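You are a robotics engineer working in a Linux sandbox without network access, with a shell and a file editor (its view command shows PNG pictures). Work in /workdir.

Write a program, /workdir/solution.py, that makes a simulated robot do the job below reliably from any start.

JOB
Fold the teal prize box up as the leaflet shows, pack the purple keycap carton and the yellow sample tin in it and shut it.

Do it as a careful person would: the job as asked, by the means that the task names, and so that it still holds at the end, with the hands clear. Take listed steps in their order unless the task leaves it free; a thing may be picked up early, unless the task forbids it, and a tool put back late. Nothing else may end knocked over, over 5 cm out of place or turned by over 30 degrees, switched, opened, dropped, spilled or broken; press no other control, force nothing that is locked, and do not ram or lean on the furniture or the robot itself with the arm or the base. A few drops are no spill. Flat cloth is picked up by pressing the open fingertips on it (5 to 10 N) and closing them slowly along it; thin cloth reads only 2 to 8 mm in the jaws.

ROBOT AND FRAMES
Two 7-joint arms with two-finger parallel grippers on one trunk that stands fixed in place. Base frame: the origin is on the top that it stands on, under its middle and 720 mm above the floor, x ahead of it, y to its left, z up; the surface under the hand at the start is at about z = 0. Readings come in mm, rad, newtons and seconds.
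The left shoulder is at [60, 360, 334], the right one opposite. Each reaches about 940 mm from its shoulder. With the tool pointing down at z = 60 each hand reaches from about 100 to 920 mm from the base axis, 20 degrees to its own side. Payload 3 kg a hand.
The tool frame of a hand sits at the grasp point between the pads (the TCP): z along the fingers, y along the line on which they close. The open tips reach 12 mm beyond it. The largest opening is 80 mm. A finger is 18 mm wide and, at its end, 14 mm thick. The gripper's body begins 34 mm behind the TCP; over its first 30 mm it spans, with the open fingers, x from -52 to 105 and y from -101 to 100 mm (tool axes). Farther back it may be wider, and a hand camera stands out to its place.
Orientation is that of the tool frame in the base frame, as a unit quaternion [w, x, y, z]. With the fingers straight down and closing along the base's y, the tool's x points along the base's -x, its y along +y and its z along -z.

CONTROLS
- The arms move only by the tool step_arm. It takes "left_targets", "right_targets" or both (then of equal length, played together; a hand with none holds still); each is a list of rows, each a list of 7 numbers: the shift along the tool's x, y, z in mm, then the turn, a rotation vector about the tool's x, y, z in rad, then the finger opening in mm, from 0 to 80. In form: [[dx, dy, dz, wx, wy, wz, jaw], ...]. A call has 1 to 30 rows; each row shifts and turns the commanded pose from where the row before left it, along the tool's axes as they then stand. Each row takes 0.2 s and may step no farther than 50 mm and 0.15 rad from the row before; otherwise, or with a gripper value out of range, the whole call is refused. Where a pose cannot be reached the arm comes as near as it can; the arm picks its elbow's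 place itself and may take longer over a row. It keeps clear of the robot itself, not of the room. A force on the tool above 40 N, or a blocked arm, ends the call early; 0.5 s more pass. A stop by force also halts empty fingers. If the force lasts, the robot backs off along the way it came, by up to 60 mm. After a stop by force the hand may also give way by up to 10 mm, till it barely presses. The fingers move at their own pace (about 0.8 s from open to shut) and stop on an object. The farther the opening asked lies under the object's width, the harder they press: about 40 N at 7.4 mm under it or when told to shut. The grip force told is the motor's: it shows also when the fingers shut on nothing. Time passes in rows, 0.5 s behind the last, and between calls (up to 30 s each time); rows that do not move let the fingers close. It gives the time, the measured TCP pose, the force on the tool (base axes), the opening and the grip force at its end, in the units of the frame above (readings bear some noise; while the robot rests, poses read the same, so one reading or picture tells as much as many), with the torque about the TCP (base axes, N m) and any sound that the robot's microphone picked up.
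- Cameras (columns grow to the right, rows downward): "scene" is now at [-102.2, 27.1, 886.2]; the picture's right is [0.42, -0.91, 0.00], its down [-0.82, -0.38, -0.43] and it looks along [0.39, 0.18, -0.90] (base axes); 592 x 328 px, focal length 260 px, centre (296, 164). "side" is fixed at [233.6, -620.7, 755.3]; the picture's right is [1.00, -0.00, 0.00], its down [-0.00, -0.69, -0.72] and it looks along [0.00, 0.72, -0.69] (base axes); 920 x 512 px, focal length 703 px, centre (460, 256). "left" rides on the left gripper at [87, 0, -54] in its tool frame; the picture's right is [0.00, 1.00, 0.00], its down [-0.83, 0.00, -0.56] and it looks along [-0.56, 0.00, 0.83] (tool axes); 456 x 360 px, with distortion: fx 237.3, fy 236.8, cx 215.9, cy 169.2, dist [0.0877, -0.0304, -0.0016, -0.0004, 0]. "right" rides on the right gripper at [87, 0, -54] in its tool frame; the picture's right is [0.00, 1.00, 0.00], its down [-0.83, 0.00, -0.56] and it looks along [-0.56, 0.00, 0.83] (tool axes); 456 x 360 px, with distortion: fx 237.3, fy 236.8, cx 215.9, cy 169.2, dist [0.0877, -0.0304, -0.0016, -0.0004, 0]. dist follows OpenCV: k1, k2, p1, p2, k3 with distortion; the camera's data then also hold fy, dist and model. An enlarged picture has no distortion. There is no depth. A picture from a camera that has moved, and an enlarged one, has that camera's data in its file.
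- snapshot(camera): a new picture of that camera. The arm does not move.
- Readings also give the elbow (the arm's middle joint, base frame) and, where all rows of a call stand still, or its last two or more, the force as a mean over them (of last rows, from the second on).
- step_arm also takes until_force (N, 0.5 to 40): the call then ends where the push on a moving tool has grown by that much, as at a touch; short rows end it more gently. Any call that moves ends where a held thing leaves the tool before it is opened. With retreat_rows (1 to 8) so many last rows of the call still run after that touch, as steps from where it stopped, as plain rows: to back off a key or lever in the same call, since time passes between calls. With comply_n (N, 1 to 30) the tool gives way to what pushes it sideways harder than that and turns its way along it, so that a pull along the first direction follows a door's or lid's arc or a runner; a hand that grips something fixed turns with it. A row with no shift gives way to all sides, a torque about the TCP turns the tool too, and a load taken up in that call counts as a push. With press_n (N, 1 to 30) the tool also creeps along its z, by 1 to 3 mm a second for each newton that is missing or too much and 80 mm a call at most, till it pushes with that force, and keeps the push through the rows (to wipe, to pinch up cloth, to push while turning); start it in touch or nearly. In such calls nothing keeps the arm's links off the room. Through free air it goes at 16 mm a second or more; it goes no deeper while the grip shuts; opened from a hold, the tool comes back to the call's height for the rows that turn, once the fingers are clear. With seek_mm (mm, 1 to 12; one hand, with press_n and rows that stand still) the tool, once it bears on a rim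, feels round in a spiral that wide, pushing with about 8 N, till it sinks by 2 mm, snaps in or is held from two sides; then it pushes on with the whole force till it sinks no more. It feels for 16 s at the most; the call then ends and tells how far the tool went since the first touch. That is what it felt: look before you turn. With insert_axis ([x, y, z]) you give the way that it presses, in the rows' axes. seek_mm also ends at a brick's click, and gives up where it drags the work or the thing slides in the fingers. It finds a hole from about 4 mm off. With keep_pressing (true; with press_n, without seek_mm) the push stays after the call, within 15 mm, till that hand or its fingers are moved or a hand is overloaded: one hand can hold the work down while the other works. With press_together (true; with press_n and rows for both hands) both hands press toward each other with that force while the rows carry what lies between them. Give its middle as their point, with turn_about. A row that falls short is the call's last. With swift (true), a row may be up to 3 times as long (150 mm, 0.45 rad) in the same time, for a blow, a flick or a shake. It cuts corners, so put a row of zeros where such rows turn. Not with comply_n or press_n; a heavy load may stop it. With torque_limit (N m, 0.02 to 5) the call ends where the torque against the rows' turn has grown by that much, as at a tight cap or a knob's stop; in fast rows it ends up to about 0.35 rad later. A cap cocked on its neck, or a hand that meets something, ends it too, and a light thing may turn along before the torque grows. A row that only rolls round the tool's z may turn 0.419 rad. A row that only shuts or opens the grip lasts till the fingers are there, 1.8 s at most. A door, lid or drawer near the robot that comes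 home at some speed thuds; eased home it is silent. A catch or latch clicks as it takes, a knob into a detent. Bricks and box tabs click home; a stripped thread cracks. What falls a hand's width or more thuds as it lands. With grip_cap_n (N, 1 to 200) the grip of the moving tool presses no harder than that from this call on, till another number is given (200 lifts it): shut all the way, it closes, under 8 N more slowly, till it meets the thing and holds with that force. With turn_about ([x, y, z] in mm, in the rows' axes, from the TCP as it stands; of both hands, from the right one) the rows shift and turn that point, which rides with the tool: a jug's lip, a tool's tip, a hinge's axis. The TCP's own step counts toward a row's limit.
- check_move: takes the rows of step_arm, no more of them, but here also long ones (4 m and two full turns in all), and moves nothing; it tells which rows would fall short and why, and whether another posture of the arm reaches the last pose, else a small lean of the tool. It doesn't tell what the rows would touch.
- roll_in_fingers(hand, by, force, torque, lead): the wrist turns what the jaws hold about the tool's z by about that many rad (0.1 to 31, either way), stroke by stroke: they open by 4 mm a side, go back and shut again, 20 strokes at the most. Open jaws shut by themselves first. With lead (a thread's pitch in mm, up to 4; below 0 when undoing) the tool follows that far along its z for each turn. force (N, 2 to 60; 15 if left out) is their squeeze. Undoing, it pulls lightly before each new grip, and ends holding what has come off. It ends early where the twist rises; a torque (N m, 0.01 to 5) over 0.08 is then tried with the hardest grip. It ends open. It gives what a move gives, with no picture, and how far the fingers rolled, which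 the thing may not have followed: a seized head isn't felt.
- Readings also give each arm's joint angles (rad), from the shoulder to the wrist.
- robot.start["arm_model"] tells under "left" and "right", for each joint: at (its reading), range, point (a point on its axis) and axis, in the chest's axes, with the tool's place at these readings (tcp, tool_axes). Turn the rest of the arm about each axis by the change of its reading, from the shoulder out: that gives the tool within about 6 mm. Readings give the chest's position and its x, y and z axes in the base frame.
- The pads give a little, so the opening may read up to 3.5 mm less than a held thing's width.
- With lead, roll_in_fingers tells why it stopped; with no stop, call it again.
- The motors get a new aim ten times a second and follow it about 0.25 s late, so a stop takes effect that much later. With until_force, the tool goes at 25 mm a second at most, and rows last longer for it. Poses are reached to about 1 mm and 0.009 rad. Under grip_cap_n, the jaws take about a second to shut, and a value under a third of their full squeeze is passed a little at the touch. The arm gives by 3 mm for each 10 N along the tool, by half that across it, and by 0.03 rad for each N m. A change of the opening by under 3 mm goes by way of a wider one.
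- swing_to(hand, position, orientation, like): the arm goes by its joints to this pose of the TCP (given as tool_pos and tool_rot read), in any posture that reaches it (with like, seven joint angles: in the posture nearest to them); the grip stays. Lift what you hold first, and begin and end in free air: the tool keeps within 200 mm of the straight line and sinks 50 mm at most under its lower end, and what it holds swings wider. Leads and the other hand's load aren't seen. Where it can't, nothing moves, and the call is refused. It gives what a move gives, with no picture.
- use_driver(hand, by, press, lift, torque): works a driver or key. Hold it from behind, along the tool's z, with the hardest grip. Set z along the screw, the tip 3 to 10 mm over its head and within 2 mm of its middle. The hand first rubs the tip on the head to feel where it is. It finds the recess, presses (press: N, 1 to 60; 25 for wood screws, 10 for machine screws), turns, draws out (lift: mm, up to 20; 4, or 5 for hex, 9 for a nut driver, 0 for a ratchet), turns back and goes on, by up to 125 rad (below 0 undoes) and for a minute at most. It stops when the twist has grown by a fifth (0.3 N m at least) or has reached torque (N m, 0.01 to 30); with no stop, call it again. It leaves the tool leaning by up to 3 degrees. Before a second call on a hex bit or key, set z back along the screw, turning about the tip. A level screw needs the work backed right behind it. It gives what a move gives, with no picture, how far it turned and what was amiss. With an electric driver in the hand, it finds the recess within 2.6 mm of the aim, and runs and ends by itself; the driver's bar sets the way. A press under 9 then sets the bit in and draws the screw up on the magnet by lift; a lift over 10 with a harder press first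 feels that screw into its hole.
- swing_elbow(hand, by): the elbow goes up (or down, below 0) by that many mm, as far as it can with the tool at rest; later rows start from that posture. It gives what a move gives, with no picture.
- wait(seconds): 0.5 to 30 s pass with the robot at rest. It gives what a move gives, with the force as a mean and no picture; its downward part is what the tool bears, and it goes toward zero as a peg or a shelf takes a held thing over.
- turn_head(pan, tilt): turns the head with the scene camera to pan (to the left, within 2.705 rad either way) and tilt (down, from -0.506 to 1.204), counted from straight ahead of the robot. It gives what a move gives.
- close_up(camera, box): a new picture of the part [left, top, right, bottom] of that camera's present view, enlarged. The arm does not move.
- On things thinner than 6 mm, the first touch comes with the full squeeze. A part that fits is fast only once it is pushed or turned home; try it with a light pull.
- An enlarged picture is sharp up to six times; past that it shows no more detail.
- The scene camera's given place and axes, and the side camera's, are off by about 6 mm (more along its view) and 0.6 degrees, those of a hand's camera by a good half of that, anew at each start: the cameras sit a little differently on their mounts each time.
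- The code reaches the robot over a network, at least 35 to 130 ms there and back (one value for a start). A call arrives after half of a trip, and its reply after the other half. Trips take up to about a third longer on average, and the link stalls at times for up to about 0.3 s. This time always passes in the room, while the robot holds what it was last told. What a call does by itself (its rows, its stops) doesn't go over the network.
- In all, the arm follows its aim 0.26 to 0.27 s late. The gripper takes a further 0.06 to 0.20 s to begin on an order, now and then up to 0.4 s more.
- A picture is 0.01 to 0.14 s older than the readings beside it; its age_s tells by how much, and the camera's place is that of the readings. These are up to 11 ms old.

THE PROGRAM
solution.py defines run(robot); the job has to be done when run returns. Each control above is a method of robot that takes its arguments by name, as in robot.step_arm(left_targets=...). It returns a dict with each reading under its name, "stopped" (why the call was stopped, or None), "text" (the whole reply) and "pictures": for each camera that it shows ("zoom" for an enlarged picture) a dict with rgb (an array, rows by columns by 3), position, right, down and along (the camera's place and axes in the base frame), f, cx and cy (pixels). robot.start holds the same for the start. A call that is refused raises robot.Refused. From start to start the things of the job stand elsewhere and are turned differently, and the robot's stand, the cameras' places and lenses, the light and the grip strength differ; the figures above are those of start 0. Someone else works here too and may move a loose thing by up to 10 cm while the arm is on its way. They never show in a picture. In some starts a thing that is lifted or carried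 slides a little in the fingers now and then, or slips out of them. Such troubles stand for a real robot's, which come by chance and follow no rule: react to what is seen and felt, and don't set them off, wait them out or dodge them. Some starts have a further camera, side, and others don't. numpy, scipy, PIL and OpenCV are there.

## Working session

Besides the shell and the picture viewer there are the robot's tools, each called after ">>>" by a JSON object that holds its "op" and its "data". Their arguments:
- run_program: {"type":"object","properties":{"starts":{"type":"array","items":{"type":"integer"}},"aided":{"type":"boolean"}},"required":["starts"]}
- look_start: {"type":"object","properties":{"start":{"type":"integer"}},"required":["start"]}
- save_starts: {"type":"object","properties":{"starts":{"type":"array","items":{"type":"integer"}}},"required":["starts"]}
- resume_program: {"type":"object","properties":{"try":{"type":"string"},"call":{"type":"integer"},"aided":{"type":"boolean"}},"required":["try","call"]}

Start 0 reads:
t: 0.0
left_tool_pos: [504.1, 444.2, 314.8]
left_tool_rot: [0.0, 0.0, 1.0, 0.0]
left_contact_force: [0.3, -1.2, 0.1]
left_wrist_torque: [0.0, -0.01, 0.0]
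left_opening: 79.9
left_grip_force: 0.1
left_joint angles: [-0.178, -0.267, -0.009, 2.41, -0.003, 0.998, -0.185]
left_elbow: [57.2, 361.0, 662.6]
right_tool_pos: [617.1, 1.0, 262.8]
right_tool_rot: [0.0, 0.0, 1.0, 0.0]
right_contact_force: [0.8, 0.2, -0.1]
right_wrist_torque: [0.02, -0.02, -0.01]
right_opening: 80.1
right_grip_force: 0.1
right_joint angles: [0.506, 0.414, 0.08, 1.682, -0.037, 1.047, 0.599]
right_elbow: [234.3, -255.5, 590.5]
chest position: [0.1, -0.0, 334.0]
chest axes: [[1.0, -0.0002, 0.0], [0.0002, 1.0, 0.0], [0.0, 0.0, 1.0]]
head pan, tilt: [0.438, 1.126]
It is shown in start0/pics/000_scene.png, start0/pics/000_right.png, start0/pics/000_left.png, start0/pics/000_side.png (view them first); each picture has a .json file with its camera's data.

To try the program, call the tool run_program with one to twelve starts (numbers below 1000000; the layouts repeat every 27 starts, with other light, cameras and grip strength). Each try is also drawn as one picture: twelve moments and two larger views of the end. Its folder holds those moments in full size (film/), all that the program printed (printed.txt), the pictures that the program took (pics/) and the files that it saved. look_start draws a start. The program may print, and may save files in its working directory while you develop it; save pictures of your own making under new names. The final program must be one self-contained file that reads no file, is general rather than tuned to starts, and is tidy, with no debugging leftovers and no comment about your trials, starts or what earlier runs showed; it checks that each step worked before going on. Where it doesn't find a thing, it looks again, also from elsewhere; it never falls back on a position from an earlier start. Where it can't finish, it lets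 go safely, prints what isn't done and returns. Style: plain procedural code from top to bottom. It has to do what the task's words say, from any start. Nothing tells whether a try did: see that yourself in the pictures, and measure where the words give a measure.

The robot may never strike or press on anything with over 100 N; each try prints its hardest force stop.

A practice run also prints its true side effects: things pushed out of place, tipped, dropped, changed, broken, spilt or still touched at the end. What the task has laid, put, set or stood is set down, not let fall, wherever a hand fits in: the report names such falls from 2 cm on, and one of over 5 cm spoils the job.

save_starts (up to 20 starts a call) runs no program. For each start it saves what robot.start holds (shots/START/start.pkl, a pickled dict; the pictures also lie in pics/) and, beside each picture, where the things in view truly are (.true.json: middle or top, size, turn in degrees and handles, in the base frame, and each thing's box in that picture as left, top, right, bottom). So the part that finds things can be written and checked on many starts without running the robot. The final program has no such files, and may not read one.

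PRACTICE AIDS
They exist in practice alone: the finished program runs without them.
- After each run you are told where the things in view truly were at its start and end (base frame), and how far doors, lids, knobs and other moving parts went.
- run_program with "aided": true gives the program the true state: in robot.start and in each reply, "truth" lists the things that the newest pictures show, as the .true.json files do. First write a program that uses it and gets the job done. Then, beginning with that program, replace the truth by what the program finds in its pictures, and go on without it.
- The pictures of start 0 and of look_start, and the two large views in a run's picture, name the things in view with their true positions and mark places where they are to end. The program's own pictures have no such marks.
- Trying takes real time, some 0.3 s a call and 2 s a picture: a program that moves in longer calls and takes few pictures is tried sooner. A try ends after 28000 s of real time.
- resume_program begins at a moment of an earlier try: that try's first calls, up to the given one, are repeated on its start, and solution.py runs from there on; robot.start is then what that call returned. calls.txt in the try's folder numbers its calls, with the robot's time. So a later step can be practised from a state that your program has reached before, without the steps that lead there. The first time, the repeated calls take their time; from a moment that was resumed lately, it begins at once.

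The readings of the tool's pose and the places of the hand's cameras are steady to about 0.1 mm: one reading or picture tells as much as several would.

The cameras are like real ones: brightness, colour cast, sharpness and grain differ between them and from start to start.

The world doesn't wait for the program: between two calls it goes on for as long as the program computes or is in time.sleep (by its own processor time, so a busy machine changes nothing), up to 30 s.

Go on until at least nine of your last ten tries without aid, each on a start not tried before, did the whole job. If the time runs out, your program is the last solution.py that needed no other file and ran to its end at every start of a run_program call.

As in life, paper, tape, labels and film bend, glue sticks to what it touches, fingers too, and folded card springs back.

```bash
cd /workdir; ls -laR . | head -50; cat start0/pics/*.json; nproc; free -g; python3 -c "import cv2, scipy, numpy; print(cv2.__version__, scipy.__version__, numpy.__version__)"; python3 --version
```

```text
.:
total 16
drwxr-xr-x  4 agent agent 4096 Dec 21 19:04 .
drwxr-xr-x 22 root  root  4096 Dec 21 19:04 ..
drwxr-xr-x  2 agent agent 4096 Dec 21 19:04 pics
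drwxr-xr-x  3 agent agent 4096 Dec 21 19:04 start0

./pics:
total 8
drwxr-xr-x 2 agent agent 4096 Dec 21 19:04 .
drwxr-xr-x 4 agent agent 4096 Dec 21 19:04 ..

./start0:
total 12
drwxr-xr-x 3 agent agent 4096 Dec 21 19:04 .
drwxr-xr-x 4 agent agent 4096 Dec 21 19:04 ..
drwxr-xr-x 2 agent agent 4096 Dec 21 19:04 pics

./start0/pics:
total 1380
drwxr-xr-x 2 agent agent   4096 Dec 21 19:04 .
drwxr-xr-x 3 agent agent   4096 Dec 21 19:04 ..
-rw-r--r-- 1 agent agent    271 Jan  1  1970 000_left.json
-rw-r--r-- 1 agent agent 201137 Jan  1  1970 000_left.png
-rw-r--r-- 1 agent agent    267 Jan  1  1970 000_right.json
-rw-r--r-- 1 agent agent 202188 Jan  1  1970 000_right.png
-rw-r--r-- 1 agent agent    195 Jan  1  1970 000_scene.json
-rw-r--r-- 1 agent agent 300326 Jan  1  1970 000_scene.png
-rw-r--r-- 1 agent agent    191 Jan  1  1970 000_side.json
-rw-r--r-- 1 agent agent 675424 Jan  1  1970 000_side.png
{"position": [416.9, 444.3, 368.5], "right": [-0.0005, 1.0, 0.0003], "down": [0.8268, 0.0003, 0.5625], "along": [0.5625, 0.0006, -0.8268], "f": 237.3, "cx": 215.9, "cy": 169.2, "fy": 236.8, "dist": [0.0877, -0.0304, -0.0016, -0.0004, 0], "model": "radial", "age_s": 0.04}{"position": [530.1, 1.6, 316.1], "right": [-0.0004, 1.0, 0.0006], "down": [0.8269, 0.0, 0.5623], "along": [0.5623, 0.0007, -0.8269], "f": 237.3, "cx": 215.9, "cy": 169.2, "fy": 236.8, "dist": [0.0877, -0.0304, -0.0016, -0.0004, 0], "model": "radial", "age_s": 0.043}{"position": [-102.2, 27.1, 886.2], "right": [0.4248, -0.9053, 0.0], "down": [-0.8171, -0.3834, -0.4307], "along": [0.3899, 0.1829, -0.9025], "f": 259.6, "cx": 296.0, "cy": 164.0, "age_s": 0.023}{"position": [233.6, -620.7, 755.3], "right": [1.0, -0.0021, 0.0], "down": [-0.0014, -0.692, -0.7219], "along": [0.0015, 0.7219, -0.692], "f": 703.4, "cx":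 460.0, "cy": 256.0, "age_s": 0.032}2
               total        used        free      shared  buff/cache   available
Mem:               3           0           3           0           0           3
Swap:              0           0           0
4.12.0 1.16.1 2.3.5
Python 3.13.15
```

View /workdir/start0/pics/000_scene.png

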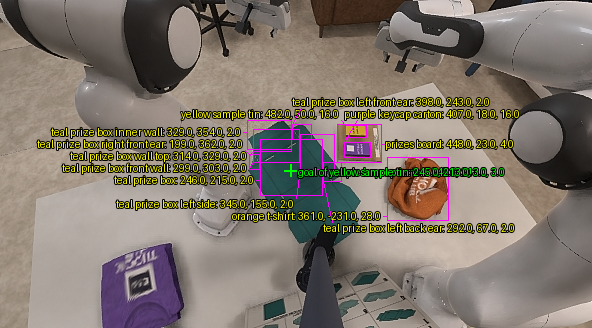

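View /workdir/start0/pics/000_side.png

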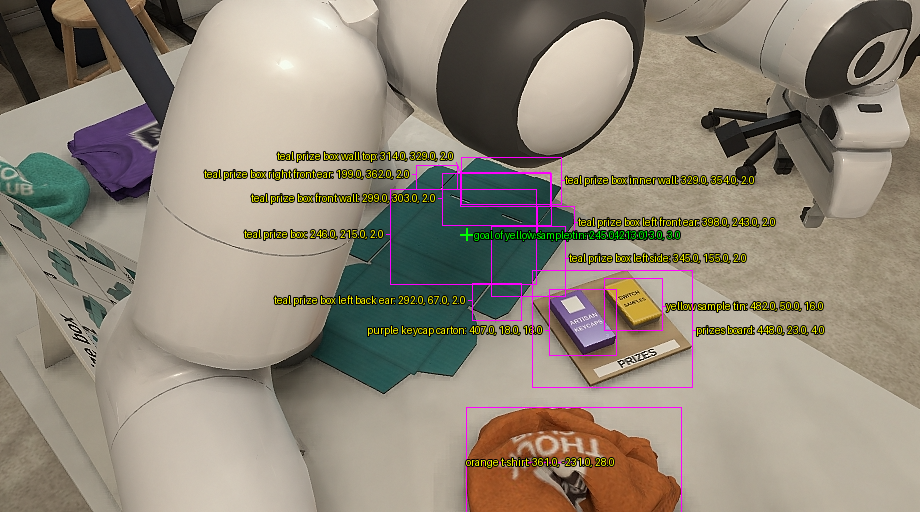

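View /workdir/start0/pics/000_right.png

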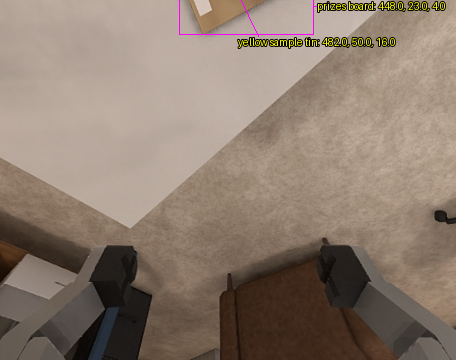

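View /workdir/start0/pics/000_left.png

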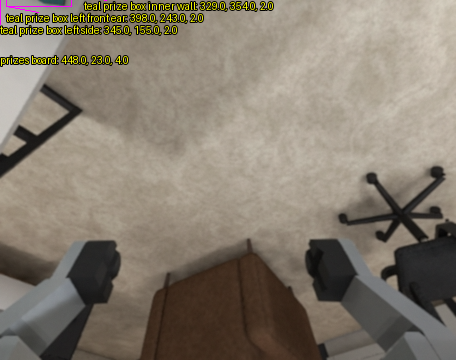

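>>> {"op": "save_starts", "data": {"starts": [0,1,2,3,4,5,6,7,8,9,10,11,12,13,14,15,16,17,18,19]}}

```text
shots/0: start.pkl, pics/000_scene.true.json, pics/000_right.true.json, pics/000_left.true.json, pics/000_side.true.json
shots/1: start.pkl, pics/000_scene.true.json, pics/000_right.true.json, pics/000_left.true.json, pics/000_side.true.json
shots/2: start.pkl, pics/000_scene.true.json, pics/000_right.true.json, pics/000_left.true.json, pics/000_side.true.json
shots/3: start.pkl, pics/000_scene.true.json, pics/000_right.true.json, pics/000_left.true.json, pics/000_side.true.json
shots/4: start.pkl, pics/000_scene.true.json, pics/000_right.true.json, pics/000_left.true.json, pics/000_side.true.json
shots/5: start.pkl, pics/000_scene.true.json, pics/000_right.true.json, pics/000_left.true.json, pics/000_side.true.json
shots/6: start.pkl, pics/000_scene.true.json, pics/000_right.true.json, pics/000_left.true.json, pics/000_side.true.json
shots/7: start.pkl, pics/000_scene.true.json, pics/000_right.true.json, pics/000_left.true.json, pics/000_side.true.json
shots/8: start.pkl, pics/000_scene.true.json, pics/000_right.true.json, pics/000_left.true.json, pics/000_side.true.json
shots/9: start.pkl, pics/000_scene.true.json, pics/000_right.true.json, pics/000_left.true.json, pics/000_side.true.json
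shots/10: start.pkl, pics/000_scene.true.json, pics/000_right.true.json, pics/000_left.true.json, pics/000_side.true.json
shots/11: start.pkl, pics/000_scene.true.json, pics/000_right.true.json, pics/000_left.true.json, pics/000_side.true.json
shots/12: start.pkl, pics/000_scene.true.json, pics/000_right.true.json, pics/000_left.true.json, pics/000_side.true.json
shots/13: start.pkl, pics/000_scene.true.json, pics/000_right.true.json, pics/000_left.true.json, pics/000_side.true.json
shots/14: start.pkl, pics/000_scene.true.json, pics/000_right.true.json, pics/000_left.true.json, pics/000_side.true.json
shots/15: start.pkl, pics/000_scene.true.json, pics/000_right.true.json, pics/000_left.true.json, pics/000_side.true.json
shots/16: start.pkl, pics/000_scene.true.json, pics/000_right.true.json, pics/000_left.true.json, pics/000_side.true.json
shots/17: start.pkl, pics/000_scene.true.json, pics/000_right.true.json, pics/000_left.true.json, pics/000_side.true.json
shots/18: start.pkl, pics/000_scene.true.json, pics/000_right.true.json, pics/000_left.true.json, pics/000_side.true.json
shots/19: start.pkl, pics/000_scene.true.json, pics/000_right.true.json, pics/000_left.true.json, pics/000_side.true.json
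```

>>> {"op": "save_starts", "data": {"starts": [20,21,22,23,24,25,26]}}

```text
shots/20: start.pkl, pics/000_scene.true.json, pics/000_right.true.json, pics/000_left.true.json, pics/000_side.true.json
shots/21: start.pkl, pics/000_scene.true.json, pics/000_right.true.json, pics/000_left.true.json, pics/000_side.true.json
shots/22: start.pkl, pics/000_scene.true.json, pics/000_right.true.json, pics/000_left.true.json, pics/000_side.true.json
shots/23: start.pkl, pics/000_scene.true.json, pics/000_right.true.json, pics/000_left.true.json, pics/000_side.true.json
shots/24: start.pkl, pics/000_scene.true.json, pics/000_right.true.json, pics/000_left.true.json, pics/000_side.true.json
shots/25: start.pkl, pics/000_scene.true.json, pics/000_right.true.json, pics/000_left.true.json, pics/000_side.true.json
shots/26: start.pkl, pics/000_scene.true.json, pics/000_right.true.json, pics/000_left.true.json, pics/000_side.true.json
```

```bash
cd /workdir; ls shots/0 shots/0/pics; cat shots/0/pics/000_scene.true.json; echo; python3 -c "
import pickle
d=pickle.load(open('shots/0/start.pkl','rb'))
for k,v in d.items():
    if k=='pictures':
        for c,p in v.items(): print(c,{a:(b if a!='rgb' else b.shape) for a,b in p.items()})
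    else: print(k,':',v)
"
```

```text
shots/0:
pics
start.pkl

shots/0/pics:
000_left.json
000_left.png
000_left.true.json
000_right.json
000_right.png
000_right.true.json
000_scene.json
000_scene.png
000_scene.true.json
000_side.json
000_side.png
000_side.true.json
{"time_s": 0.0, "things": [{"name": "teal prize box", "centre": [246.0, 215.0, 2.0], "size": [179.0, 153.0, 3.0], "yaw": 149.0, "tilt": 0, "foot_top_z": [0.0, 3.0], "box": [260, 139, 322, 195]}, {"name": "purple keycap carton", "centre": [407.0, 18.0, 16.0], "size": [50.0, 95.0, 17.0], "yaw": 23.0, "tilt": 0, "foot_top_z": [7.0, 24.0], "box": [344, 142, 370, 157]}, {"name": "teal prize box inside", "top": [245.0, 213.0, 3.0], "size": [152.0, 116.0], "yaw": 149.0}, {"name": "yellow sample tin", "centre": [482.0, 50.0, 16.0], "size": [48.0, 78.0, 17.0], "yaw": 23.0, "tilt": 0, "foot_top_z": [7.0, 24.0], "box": [345, 125, 366, 137]}, {"name": "prizes board", "centre": [448.0, 23.0, 4.0], "size": [160.0, 160.0, 7.0], "yaw": 23.0, "tilt": 0, "foot_top_z": [0.0, 7.0], "box": [337, 124, 381, 162]}, {"name": "teal prize box inner wall", "centre": [329.0, 354.0, 2.0], "handles": [[339.0, 370.0, 2.0]], "moves": "turns", "axis": [0.86, -0.51, 0.0], "pivot": [316.0, 332.0, 2.0], "now": -0.0, "shut_open": [90.0, 0.0], "box": [247, 120, 291, 149]}, {"name": "teal prize box wall top", "centre": [314.0, 329.0, 2.0], "moves": "turns", "axis": [0.86, -0.51, 0.0], "pivot": [312.0, 326.0, 2.0], "now": -0.0, "shut_open": [90.0, 0.0], "box": [253, 129, 291, 151]}, {"name": "teal prize box left front ear", "centre": [398.0, 243.0, 2.0], "handles": [[400.0, 268.0, 2.0]], "moves": "turns", "axis": [0.86, -0.51, 0.0], "pivot": [383.0, 217.0, 2.0], "now": -0.0, "shut_open": [90.0, 0.0], "box": [292, 124, 311, 139]}, {"name": "teal prize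 box front wall", "centre": [299.0, 303.0, 2.0], "moves": "turns", "axis": [0.86, -0.51, 0.0], "pivot": [285.0, 280.0, 2.0], "now": -0.0, "shut_open": [90.0, 0.0], "box": [253, 129, 299, 162]}, {"name": "teal prize box left side", "centre": [345.0, 155.0, 2.0], "moves": "turns", "axis": [-0.51, -0.86, 0.0], "pivot": [322.0, 169.0, 2.0], "now": -0.0, "shut_open": [90.0, 0.0], "box": [300, 134, 334, 169]}, {"name": "orange t-shirt", "centre": [361.0, -231.0, 28.0], "corners": [[264.0, -155.0, 16.0], [254.0, -276.0, 19.0], [435.0, -304.0, 23.0], [465.0, -169.0, 12.0]], "top_z": 94.0, "box": [387, 157, 448, 220]}, {"name": "teal prize box left back ear", "centre": [292.0, 67.0, 2.0], "handles": [[272.0, 53.0, 2.0]], "moves": "turns", "axis": [-0.86, 0.51, 0.0], "pivot": [308.0, 92.0, 2.0], "now": 0.0, "shut_open": [90.0, 0.0], "box": [323, 162, 341, 181]}, {"name": "teal prize box right front ear", "centre": [199.0, 362.0, 2.0], "handles": [[214.0, 379.0, 2.0]], "moves": "turns", "axis": [0.86, -0.51, 0.0], "pivot": [183.0, 337.0, 2.0], "now": -0.0, "shut_open": [90.0, 0.0], "box": [249, 154, 259, 169]}]}
stopped : None
text : t: 0.0
left_tool_pos: [504.1, 444.2, 314.8]
left_tool_rot: [0.0, 0.0, 1.0, 0.0]
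left_contact_force: [0.3, -1.2, 0.1]
left_wrist_torque: [0.0, -0.01, 0.0]
left_opening: 79.9
left_grip_force: 0.1
left_joint angles: [-0.178, -0.267, -0.009, 2.41, -0.003, 0.998, -0.185]
left_elbow: [57.2, 361.0, 662.6]
right_tool_pos: [617.1, 1.0, 262.8]
right_tool_rot: [0.0, 0.0, 1.0, 0.0]
right_contact_force: [0.8, 0.2, -0.1]
right_wrist_torque: [0.02, -0.02, -0.01]
right_opening: 80.1
right_grip_force: 0.1
right_joint angles: [0.506, 0.414, 0.08, 1.682, -0.037, 1.047, 0.599]
right_elbow: [234.3, -255.5, 590.5]
chest position: [0.1, -0.0, 334.0]
chest axes: [[1.0, -0.0002, 0.0], [0.0002, 1.0, 0.0], [0.0, 0.0, 1.0]]
head pan, tilt: [0.438, 1.126]
t : 0.0
left_tool_pos : [504.1, 444.2, 314.8]
left_tool_rot : [0.0, 0.0, 1.0, 0.0]
left_contact_force : [0.3, -1.2, 0.1]
left_wrist_torque : [0.0, -0.01, 0.0]
left_opening : 79.9
left_grip_force : 0.1
left_joint angles : [-0.178, -0.267, -0.009, 2.41, -0.003, 0.998, -0.185]
left_elbow : [57.2, 361.0, 662.6]
right_tool_pos : [617.1, 1.0, 262.8]
right_tool_rot : [0.0, 0.0, 1.0, 0.0]
right_contact_force : [0.8, 0.2, -0.1]
right_wrist_torque : [0.02, -0.02, -0.01]
right_opening : 80.1
right_grip_force : 0.1
right_joint angles : [0.506, 0.414, 0.08, 1.682, -0.037, 1.047, 0.599]
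right_elbow : [234.3, -255.5, 590.5]
chest position : [0.1, -0.0, 334.0]
chest axes : [[1.0, -0.0002, 0.0], [0.0002, 1.0, 0.0], [0.0, 0.0, 1.0]]
head pan, tilt : [0.438, 1.126]
scene {'position': array([-102.2,   27.1,  886.2]), 'right': array([ 0.4248, -0.9053,  0.    ]), 'down': array([-0.8171, -0.3834, -0.4307]), 'along': array([ 0.3899,  0.1829, -0.9025]), 'f': 259.6, 'cx': 296.0, 'cy': 164.0, 'age_s': 0.023, 'rgb': (328, 592, 3)}
right {'position': array([530.1,   1.6, 316.1]), 'right': array([-4.e-04,  1.e+00,  6.e-04]), 'down': array([0.8269, 0.    , 0.5623]), 'along': array([ 5.623e-01,  7.000e-04, -8.269e-01]), 'f': 237.3, 'cx': 215.9, 'cy': 169.2, 'fy': 236.8, 'dist': array([ 0.0877, -0.0304, -0.0016, -0.0004,  0.    ]), 'model': 'radial', 'age_s': 0.043, 'rgb': (360, 456, 3)}
left {'position': array([416.9, 444.3, 368.5]), 'right': array([-5.e-04,  1.e+00,  3.e-04]), 'down': array([8.268e-01, 3.000e-04, 5.625e-01]), 'along': array([ 5.625e-01,  6.000e-04, -8.268e-01]), 'f': 237.3, 'cx': 215.9, 'cy': 169.2, 'fy': 236.8, 'dist': array([ 0.0877, -0.0304, -0.0016, -0.0004,  0.    ]), 'model': 'radial', 'age_s': 0.04, 'rgb': (360, 456, 3)}
side {'position': array([ 233.6, -620.7,  755.3]), 'right': array([ 1.    , -0.0021,  0.    ]), 'down': array([-0.0014, -0.692 , -0.7219]), 'along': array([ 0.0015,  0.7219, -0.692 ]), 'f': 703.4, 'cx': 460.0, 'cy': 256.0, 'age_s': 0.032, 'rgb': (512, 920, 3)}
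arm_model : {'left': {'at': [-0.17872, -0.26616, -0.0082, 2.41013, -0.00262, 0.99763, -0.18553], 'range': [[-2.86234, 2.86234], [-1.72788, 1.72788], [-2.86234, 2.86234], [0.10472, 3.03687], [-2.86234, 2.86234], [-0.57596, 3.12414], [-3.64774, 2.07694]], 'point': [[60.0, 360.0, 0.0], [60.0, 360.0, 0.0], [-21.8, 345.2, 304.9], [56.4, 360.0, 326.6], [417.5, 427.9, 187.7], [417.5, 427.9, 187.7], [503.9, 444.2, 80.7]], 'axis': [[0.0, 0.0, -1.0], [-0.1779, 0.9841, 0.0], [0.2588, 0.0468, -0.9648], [-0.1857, 0.9826, -0.0022], [-0.8258, -0.1548, 0.5423], [-0.1843, 0.9829, 0.0], [0.0, 0.0, 1.0]], 'slides': [False, False, False, False, False, False, False], 'tcp': [503.9, 444.2, -19.3], 'tool_axes': [[-1.0, 0.0003, 0.0], [0.0003, 1.0, 0.0], [0.0, 0.0, -1.0]]}, 'right': {'at': [0.50615, 0.41329, 0.07994, 1.68232, -0.037, 1.04755, 0.59795], 'range': [[-2.86234, 2.86234], [-1.72788, 1.72788], [-2.86234, 2.86234], [0.10472, 3.03687], [-2.86234, 2.86234], [-0.57596, 3.12414], [-3.64774, 2.07694]], 'point': [[60.0, -360.0, 0.0], [60.0, -360.0, 0.0], [171.0, -298.5, 289.4], [233.7, -256.2, 256.4], [544.4, -48.3, 136.0], [544.4, -48.3, 136.0], [617.1, 1.2, 29.0]], 'axis': [[0.0, 0.0, 1.0], [-0.4848, 0.8746, 0.0], [0.3512, 0.1947, 0.9158], [-0.5472, 0.8364, 0.032], [0.716, 0.4875, -0.4997], [-0.5628, 0.8266, 0.0], [0.0, 0.0, -1.0]], 'slides': [False, False, False, False, False, False, False], 'tcp': [617.1, 1.2, -71.0], 'tool_axes': [[-1.0, 0.0002, 0.0], [0.0002, 1.0, 0.0], [0.0, 0.0, -1.0]]}}
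```

```bash
cd /workdir; mkdir -p tmp; python3 -c "
import pickle, json, numpy as np, cv2
ims=[]
for s in range(27):
    d=pickle.load(open(f'shots/{s}/start.pkl','rb'))
    th={}
    for c in ['scene','side','left','right']:
        try:
            for t in json.load(open(f'shots/{s}/pics/000_{c}.true.json'))['things']: th[t['name']]=t
        except Exception as e: pass
    b=th.get('teal prize box'); 
    print(s, list(d['pictures']), 'box',b['centre'],b['size'],b['yaw'], 'ins', th.get('teal prize box inside',{}).get('size'), [(n[:6],th[n]['centre'],th[n]['size'],th[n]['yaw']) for n in ['purple keycap carton','yellow sample tin','prizes board'] if n in th], [n for n in th if 'teal prize' not in n and n not in ['purple keycap carton','yellow sample tin','prizes board']])
    print('    ',d['left_tool_pos'],d['right_tool_pos'],d['head pan, tilt'],d['pictures']['scene']['position'],d['pictures']['scene']['f'], d['chest position'])
    im=d['pictures']['scene']['rgb'][:,:,::-1].copy(); cv2.putText(im,str(s),(5,25),0,1,(0,0,255),2); ims.append(im)
for k in range(3):
    cv2.imwrite(f'tmp/scenes{k}.png',np.vstack([np.hstack(ims[k*9+3*r:k*9+3*r+3]) for r in range(3)]))
"
```

```text
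0 ['scene', 'right', 'left', 'side'] box [246.0, 215.0, 2.0] [179.0, 153.0, 3.0] 149.0 ins [152.0, 116.0] [('purple', [407.0, 18.0, 16.0], [50.0, 95.0, 17.0], 23.0), ('yellow', [482.0, 50.0, 16.0], [48.0, 78.0, 17.0], 23.0), ('prizes', [448.0, 23.0, 4.0], [160.0, 160.0, 7.0], 23.0)] ['orange t-shirt']
     [504.1, 444.2, 314.8] [617.1, 1.0, 262.8] [0.438, 1.126] [-102.2   27.1  886.2] 259.6 [0.1, -0.0, 334.0]
1 ['scene', 'right', 'left', 'side'] box [97.0, 168.0, 2.0] [179.0, 153.0, 3.0] -80.0 ins [152.0, 116.0] [('purple', [176.0, 603.0, 16.0], [50.0, 95.0, 17.0], 175.0), ('yellow', [94.0, 610.0, 16.0], [48.0, 78.0, 17.0], 175.0), ('prizes', [137.0, 619.0, 4.0], [160.0, 160.0, 7.0], 175.0)] ['leaflet', 'orange t-shirt', 'teal t-shirt']
     [68.8, 779.6, 284.8] [541.4, 43.0, 322.5] [1.138, 1.178] [-134.9   54.4  883. ] 253.8 [0.1, -0.0, 334.0]
2 ['scene', 'right', 'left', 'side'] box [318.0, 150.0, 2.0] [179.0, 153.0, 3.0] 156.0 ins [152.0, 116.0] [('purple', [545.0, -109.0, 16.0], [50.0, 95.0, 17.0], 114.0), ('yellow', [511.0, -34.0, 16.0], [48.0, 78.0, 17.0], 114.0), ('prizes', [539.0, -68.0, 4.0], [160.0, 160.0, 7.0], 114.0)] ['orange t-shirt']
     [476.7, 286.1, 305.2] [694.4, -360.0, 240.6] [0.312, 1.117] [-98.7  19.8 886.7] 224.2 [-0.1, -0.1, 333.9]
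3 ['scene', 'right', 'left', 'side'] box [189.0, 204.0, 2.0] [179.0, 153.0, 3.0] 127.0 ins [152.0, 116.0] [('purple', [530.0, -47.0, 16.0], [50.0, 95.0, 17.0], -171.0), ('yellow', [449.0, -60.0, 16.0], [48.0, 78.0, 17.0], -171.0), ('prizes', [489.0, -41.0, 4.0], [160.0, 160.0, 7.0], -171.0)] ['orange t-shirt']
     [538.5, 401.7, 287.1] [694.2, -359.8, 240.8] [0.051, 1.145] [-97.7   3.2 885. ] 268.8 [-0.1, 0.0, 333.9]
4 ['scene', 'right', 'left', 'side'] box [71.0, -196.0, 2.0] [179.0, 153.0, 3.0] -91.0 ins [152.0, 116.0] [('purple', [84.0, 184.0, 16.0], [50.0, 95.0, 17.0], -145.0), ('yellow', [17.0, 137.0, 16.0], [48.0, 78.0, 17.0], -145.0)] ['leaflet', 'teal t-shirt', 'orange t-shirt', 'folded purple t-shirt']
     [580.0, 101.9, 251.0] [512.4, -403.5, 332.7] [0.051, 1.119] [-95.8   3.2 886.7] 266.2 [-0.0, 0.0, 334.0]
5 ['scene', 'right', 'left', 'side'] box [57.0, -174.0, 2.0] [179.0, 153.0, 3.0] -91.0 ins [152.0, 116.0] [('purple', [52.0, 176.0, 16.0], [50.0, 95.0, 17.0], 4.0), ('yellow', [134.0, 181.0, 16.0], [48.0, 78.0, 17.0], 4.0)] ['leaflet', 'folded purple t-shirt', 'teal t-shirt']
     [531.9, -43.2, 319.9] [389.7, -466.1, 325.6] [-0.387, 1.087] [-98.1 -25.1 888.8] 217.0 [0.1, -0.1, 334.0]
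6 ['scene', 'right', 'left', 'side'] box [197.0, 172.0, 2.0] [179.0, 153.0, 3.0] 144.0 ins [152.0, 116.0] [('purple', [399.0, 31.0, 16.0], [50.0, 95.0, 17.0], -42.0), ('yellow', [461.0, -23.0, 16.0], [48.0, 78.0, 17.0], -42.0), ('prizes', [421.0, -4.0, 4.0], [160.0, 160.0, 7.0], -42.0)] ['orange t-shirt']
     [429.6, 484.0, 342.3] [569.4, -22.0, 285.5] [0.278, 1.155] [-100.7   16.8  884.5] 249.3 [0.2, -0.0, 334.1]
7 ['scene', 'right', 'left', 'side'] box [152.0, -163.0, 2.0] [179.0, 153.0, 3.0] 162.0 ins [152.0, 116.0] [('purple', [37.0, 125.0, 16.0], [50.0, 95.0, 17.0], 113.0), ('yellow', [5.0, 201.0, 16.0], [48.0, 78.0, 17.0], 113.0)] ['leaflet', 'teal t-shirt', 'folded purple t-shirt']
     [624.5, -13.5, 251.1] [461.8, -360.2, 287.8] [0.183, 1.117] [-96.6  11.8 886.8] 203.5 [0.0, -0.0, 334.1]
8 ['scene', 'right', 'left', 'side'] box [122.0, -180.0, 2.0] [179.0, 153.0, 3.0] -68.0 ins [152.0, 116.0] [('purple', [6.0, 181.0, 16.0], [50.0, 95.0, 17.0], -5.0), ('yellow', [88.0, 174.0, 16.0], [48.0, 78.0, 17.0], -5.0)] ['leaflet', 'teal t-shirt', 'folded purple t-shirt']
     [577.3, -15.9, 316.5] [495.4, -442.8, 333.2] [-0.021, 1.253] [-106.4   -1.1  878.7] 216.7 [-0.0, 0.0, 334.0]
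9 ['scene', 'right', 'left', 'side'] box [263.0, -258.0, 2.0] [179.0, 153.0, 3.0] -147.0 ins [152.0, 116.0] [('purple', [168.0, 144.0, 16.0], [50.0, 95.0, 17.0], 167.0), ('yellow', [89.0, 163.0, 16.0], [48.0, 78.0, 17.0], 167.0)] ['leaflet', 'folded purple t-shirt', 'teal t-shirt']
     [569.7, 3.4, 322.2] [487.4, -453.1, 238.6] [-0.199, 1.077] [-93.8 -13.3 889.5] 217.6 [0.1, 0.0, 334.2]
10 ['scene', 'right', 'left', 'side'] box [97.0, -170.0, 2.0] [179.0, 153.0, 3.0] -103.0 ins [152.0, 116.0] [('purple', [42.0, 192.0, 16.0], [50.0, 95.0, 17.0], 11.0), ('yellow', [122.0, 207.0, 16.0], [48.0, 78.0, 17.0], 11.0)] ['leaflet', 'teal t-shirt', 'orange t-shirt']
     [581.1, 64.9, 341.0] [550.7, -335.0, 257.8] [-0.089, 1.253] [-106.6   -4.8  878.7] 222.5 [-0.0, -0.0, 334.1]
11 ['scene', 'right', 'left', 'side'] box [103.0, 153.0, 2.0] [179.0, 153.0, 3.0] 26.0 ins [152.0, 116.0] [('purple', [461.0, -51.0, 16.0], [50.0, 95.0, 17.0], 85.0), ('yellow', [468.0, 31.0, 16.0], [48.0, 78.0, 17.0], 85.0), ('prizes', [477.0, -12.0, 4.0], [160.0, 160.0, 7.0], 85.0)] ['orange t-shirt']
     [522.4, 411.4, 308.7] [661.2, -93.0, 282.0] [0.113, 1.115] [-95.8   7.4 886.9] 214.6 [-0.1, 0.1, 333.9]
12 ['scene', 'right', 'left', 'side'] box [190.0, -155.0, 2.0] [179.0, 153.0, 3.0] -60.0 ins [152.0, 116.0] [('purple', [29.0, 187.0, 16.0], [50.0, 95.0, 17.0], 18.0), ('yellow', [107.0, 211.0, 16.0], [48.0, 78.0, 17.0], 18.0)] ['leaflet', 'teal t-shirt', 'folded purple t-shirt', 'orange t-shirt']
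     [657.2, 143.4, 266.4] [508.4, -339.1, 258.7] [-0.206, 1.251] [-106.8  -11.1  877. ] 195.8 [0.1, -0.0, 334.0]
13 ['scene', 'right', 'left', 'side'] box [217.0, -172.0, 2.0] [179.0, 153.0, 3.0] 167.0 ins [152.0, 116.0] [('purple', [123.0, 97.0, 16.0], [50.0, 95.0, 17.0], 75.0), ('yellow', [144.0, 177.0, 16.0], [48.0, 78.0, 17.0], 75.0)] ['leaflet', 'orange t-shirt', 'folded purple t-shirt']
     [555.9, 48.1, 253.2] [401.8, -368.2, 305.5] [0.197, 1.091] [-94.9  13.  888.5] 241.0 [0.0, -0.2, 333.8]
14 ['scene', 'right', 'left', 'side'] box [191.0, -94.0, 2.0] [179.0, 153.0, 3.0] -105.0 ins [152.0, 116.0] [('purple', [203.0, 224.0, 16.0], [50.0, 95.0, 17.0], -96.0), ('yellow', [194.0, 143.0, 16.0], [48.0, 78.0, 17.0], -96.0)] ['leaflet', 'orange t-shirt', 'teal t-shirt', 'folded purple t-shirt']
     [558.7, 242.8, 314.2] [595.4, -234.4, 280.6] [-0.07, 1.237] [-105.2   -3.8  879.6] 246.7 [-0.1, 0.0, 333.9]
15 ['scene', 'right', 'left', 'side'] box [64.0, -165.0, 2.0] [179.0, 153.0, 3.0] -78.0 ins [152.0, 116.0] [('purple', [107.0, 136.0, 16.0], [50.0, 95.0, 17.0], 160.0), ('yellow', [31.0, 165.0, 16.0], [48.0, 78.0, 17.0], 160.0)] ['leaflet', 'folded purple t-shirt', 'teal t-shirt']
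     [479.7, -71.6, 249.6] [353.3, -512.2, 271.4] [-0.45, 1.192] [-107.2  -25.5  882.1] 233.8 [0.1, 0.1, 334.0]
16 ['scene', 'right', 'left', 'side'] box [211.0, -172.0, 2.0] [179.0, 153.0, 3.0] 151.0 ins [152.0, 116.0] [('purple', [149.0, 150.0, 16.0], [50.0, 95.0, 17.0], 94.0), ('yellow', [144.0, 232.0, 16.0], [48.0, 78.0, 17.0], 94.0)] ['leaflet', 'orange t-shirt']
     [628.4, 130.5, 333.0] [549.8, -310.9, 324.9] [-0.19, 1.229] [-105.3  -10.5  880.1] 252.5 [-0.0, 0.0, 334.1]
17 ['scene', 'right', 'left', 'side'] box [247.0, 205.0, 2.0] [179.0, 153.0, 3.0] 159.0 ins [152.0, 116.0] [('purple', [533.0, -15.0, 16.0], [50.0, 95.0, 17.0], -105.0), ('yellow', [512.0, -95.0, 16.0], [48.0, 78.0, 17.0], -105.0), ('prizes', [511.0, -51.0, 4.0], [160.0, 160.0, 7.0], -105.0)] ['orange t-shirt']
     [573.0, 356.1, 326.8] [694.3, -359.9, 240.8] [0.068, 1.1] [-94.4   4.5 887.9] 237.8 [0.1, -0.1, 334.1]
18 ['scene', 'right', 'left', 'side'] box [103.0, 182.0, 2.0] [179.0, 153.0, 3.0] -72.0 ins [152.0, 116.0] [('purple', [115.0, 612.0, 16.0], [50.0, 95.0, 17.0], -170.0), ('yellow', [34.0, 598.0, 16.0], [48.0, 78.0, 17.0], -170.0), ('prizes', [74.0, 617.0, 4.0], [160.0, 160.0, 7.0], -170.0)] ['leaflet', 'orange t-shirt', 'folded purple t-shirt', 'teal t-shirt']
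     [68.8, 780.0, 234.5] [484.0, 33.0, 257.9] [1.155, 1.201] [-136.5   53.1  881.8] 209.2 [0.1, -0.0, 334.0]
19 ['scene', 'right', 'left', 'side'] box [233.0, 226.0, 2.0] [179.0, 153.0, 3.0] 100.0 ins [152.0, 116.0] [('purple', [417.0, -23.0, 16.0], [50.0, 95.0, 17.0], 126.0), ('yellow', [369.0, 43.0, 16.0], [48.0, 78.0, 17.0], 126.0), ('prizes', [403.0, 16.0, 4.0], [160.0, 160.0, 7.0], 126.0)] ['orange t-shirt']
     [479.7, 470.1, 269.0] [569.0, 29.7, 296.5] [0.532, 1.1] [-103.2   33.5  888. ] 223.2 [0.3, -0.2, 334.1]
20 ['scene', 'right', 'left', 'side'] box [245.0, 186.0, 2.0] [179.0, 153.0, 3.0] 139.0 ins [152.0, 116.0] [('purple', [475.0, 14.0, 16.0], [50.0, 95.0, 17.0], 135.0), ('yellow', [416.0, 72.0, 16.0], [48.0, 78.0, 17.0], 135.0), ('prizes', [455.0, 51.0, 4.0], [160.0, 160.0, 7.0], 135.0)] []
     [459.8, 467.3, 342.4] [655.7, -57.3, 331.0] [0.3, 1.122] [-98.7  19.  886.6] 215.7 [-0.0, 0.0, 333.9]
21 ['scene', 'right', 'left', 'side'] box [189.0, 269.0, 2.0] [179.0, 153.0, 3.0] 132.0 ins [152.0, 116.0] [('purple', [440.0, 112.0, 16.0], [50.0, 95.0, 17.0], -73.0), ('yellow', [465.0, 34.0, 16.0], [48.0, 78.0, 17.0], -73.0), ('prizes', [441.0, 70.0, 4.0], [160.0, 160.0, 7.0], -73.0)] ['orange t-shirt']
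     [420.0, 493.9, 259.0] [646.6, 33.9, 235.9] [0.239, 1.105] [-96.5  15.5 887.5] 233.1 [0.1, -0.1, 334.0]
22 ['scene', 'right', 'left', 'side'] box [167.0, 177.0, 2.0] [179.0, 153.0, 3.0] -125.0 ins [152.0, 116.0] [('purple', [148.0, 614.0, 16.0], [50.0, 95.0, 17.0], -165.0), ('yellow', [69.0, 593.0, 16.0], [48.0, 78.0, 17.0], -165.0), ('prizes', [107.0, 615.0, 4.0], [160.0, 160.0, 7.0], -165.0)] ['leaflet', 'orange t-shirt', 'teal t-shirt']
     [69.0, 779.7, 266.0] [603.4, 19.1, 285.3] [0.841, 1.061] [-114.2   51.3  890.5] 263.1 [0.1, -0.1, 333.8]
23 ['scene', 'right', 'left', 'side'] box [121.0, 161.0, 2.0] [179.0, 153.0, 3.0] -83.0 ins [152.0, 116.0] [('purple', [94.0, 625.0, 16.0], [50.0, 95.0, 17.0], -34.0), ('yellow', [162.0, 579.0, 16.0], [48.0, 78.0, 17.0], -34.0), ('prizes', [121.0, 593.0, 4.0], [160.0, 160.0, 7.0], -34.0)] ['leaflet', 'orange t-shirt', 'teal t-shirt', 'folded purple t-shirt']
     [69.1, 779.5, 285.1] [537.4, 2.7, 314.5] [1.124, 1.082] [-131.1   60.6  889.1] 253.2 [0.1, -0.0, 334.1]
24 ['scene', 'right', 'left', 'side'] box [197.0, -72.0, 2.0] [179.0, 153.0, 3.0] -91.0 ins [152.0, 116.0] [('purple', [146.0, 222.0, 16.0], [50.0, 95.0, 17.0], -114.0), ('yellow', [114.0, 147.0, 16.0], [48.0, 78.0, 17.0], -114.0)] ['leaflet', 'orange t-shirt']
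     [462.3, 487.4, 297.4] [532.9, 15.6, 315.9] [-0.129, 1.08] [-93.3  -8.6 889.2] 217.8 [-0.2, -0.0, 333.9]
25 ['scene', 'right', 'left', 'side'] box [176.0, -132.0, 2.0] [179.0, 153.0, 3.0] -109.0 ins [152.0, 116.0] [('purple', [32.0, 220.0, 16.0], [50.0, 95.0, 17.0], -16.0), ('yellow', [111.0, 197.0, 16.0], [48.0, 78.0, 17.0], -16.0)] ['leaflet', 'orange t-shirt', 'teal t-shirt']
     [512.6, 233.2, 290.0] [621.2, -225.5, 235.7] [-0.023, 1.251] [-106.2   -1.2  878.9] 224.8 [0.2, -0.1, 333.8]
26 ['scene', 'right', 'left', 'side'] box [222.0, 128.0, 2.0] [179.0, 153.0, 3.0] 135.0 ins [152.0, 116.0] [('purple', [124.0, 595.0, 16.0], [50.0, 95.0, 17.0], -157.0), ('yellow', [49.0, 563.0, 16.0], [48.0, 78.0, 17.0], -157.0), ('prizes', [83.0, 590.0, 4.0], [160.0, 160.0, 7.0], -157.0)] ['leaflet', 'teal t-shirt', 'orange t-shirt']
     [68.9, 779.7, 343.2] [591.5, 51.9, 250.3] [0.763, 1.159] [-115.7   42.5  884.2] 237.5 [0.1, -0.0, 334.0]
```

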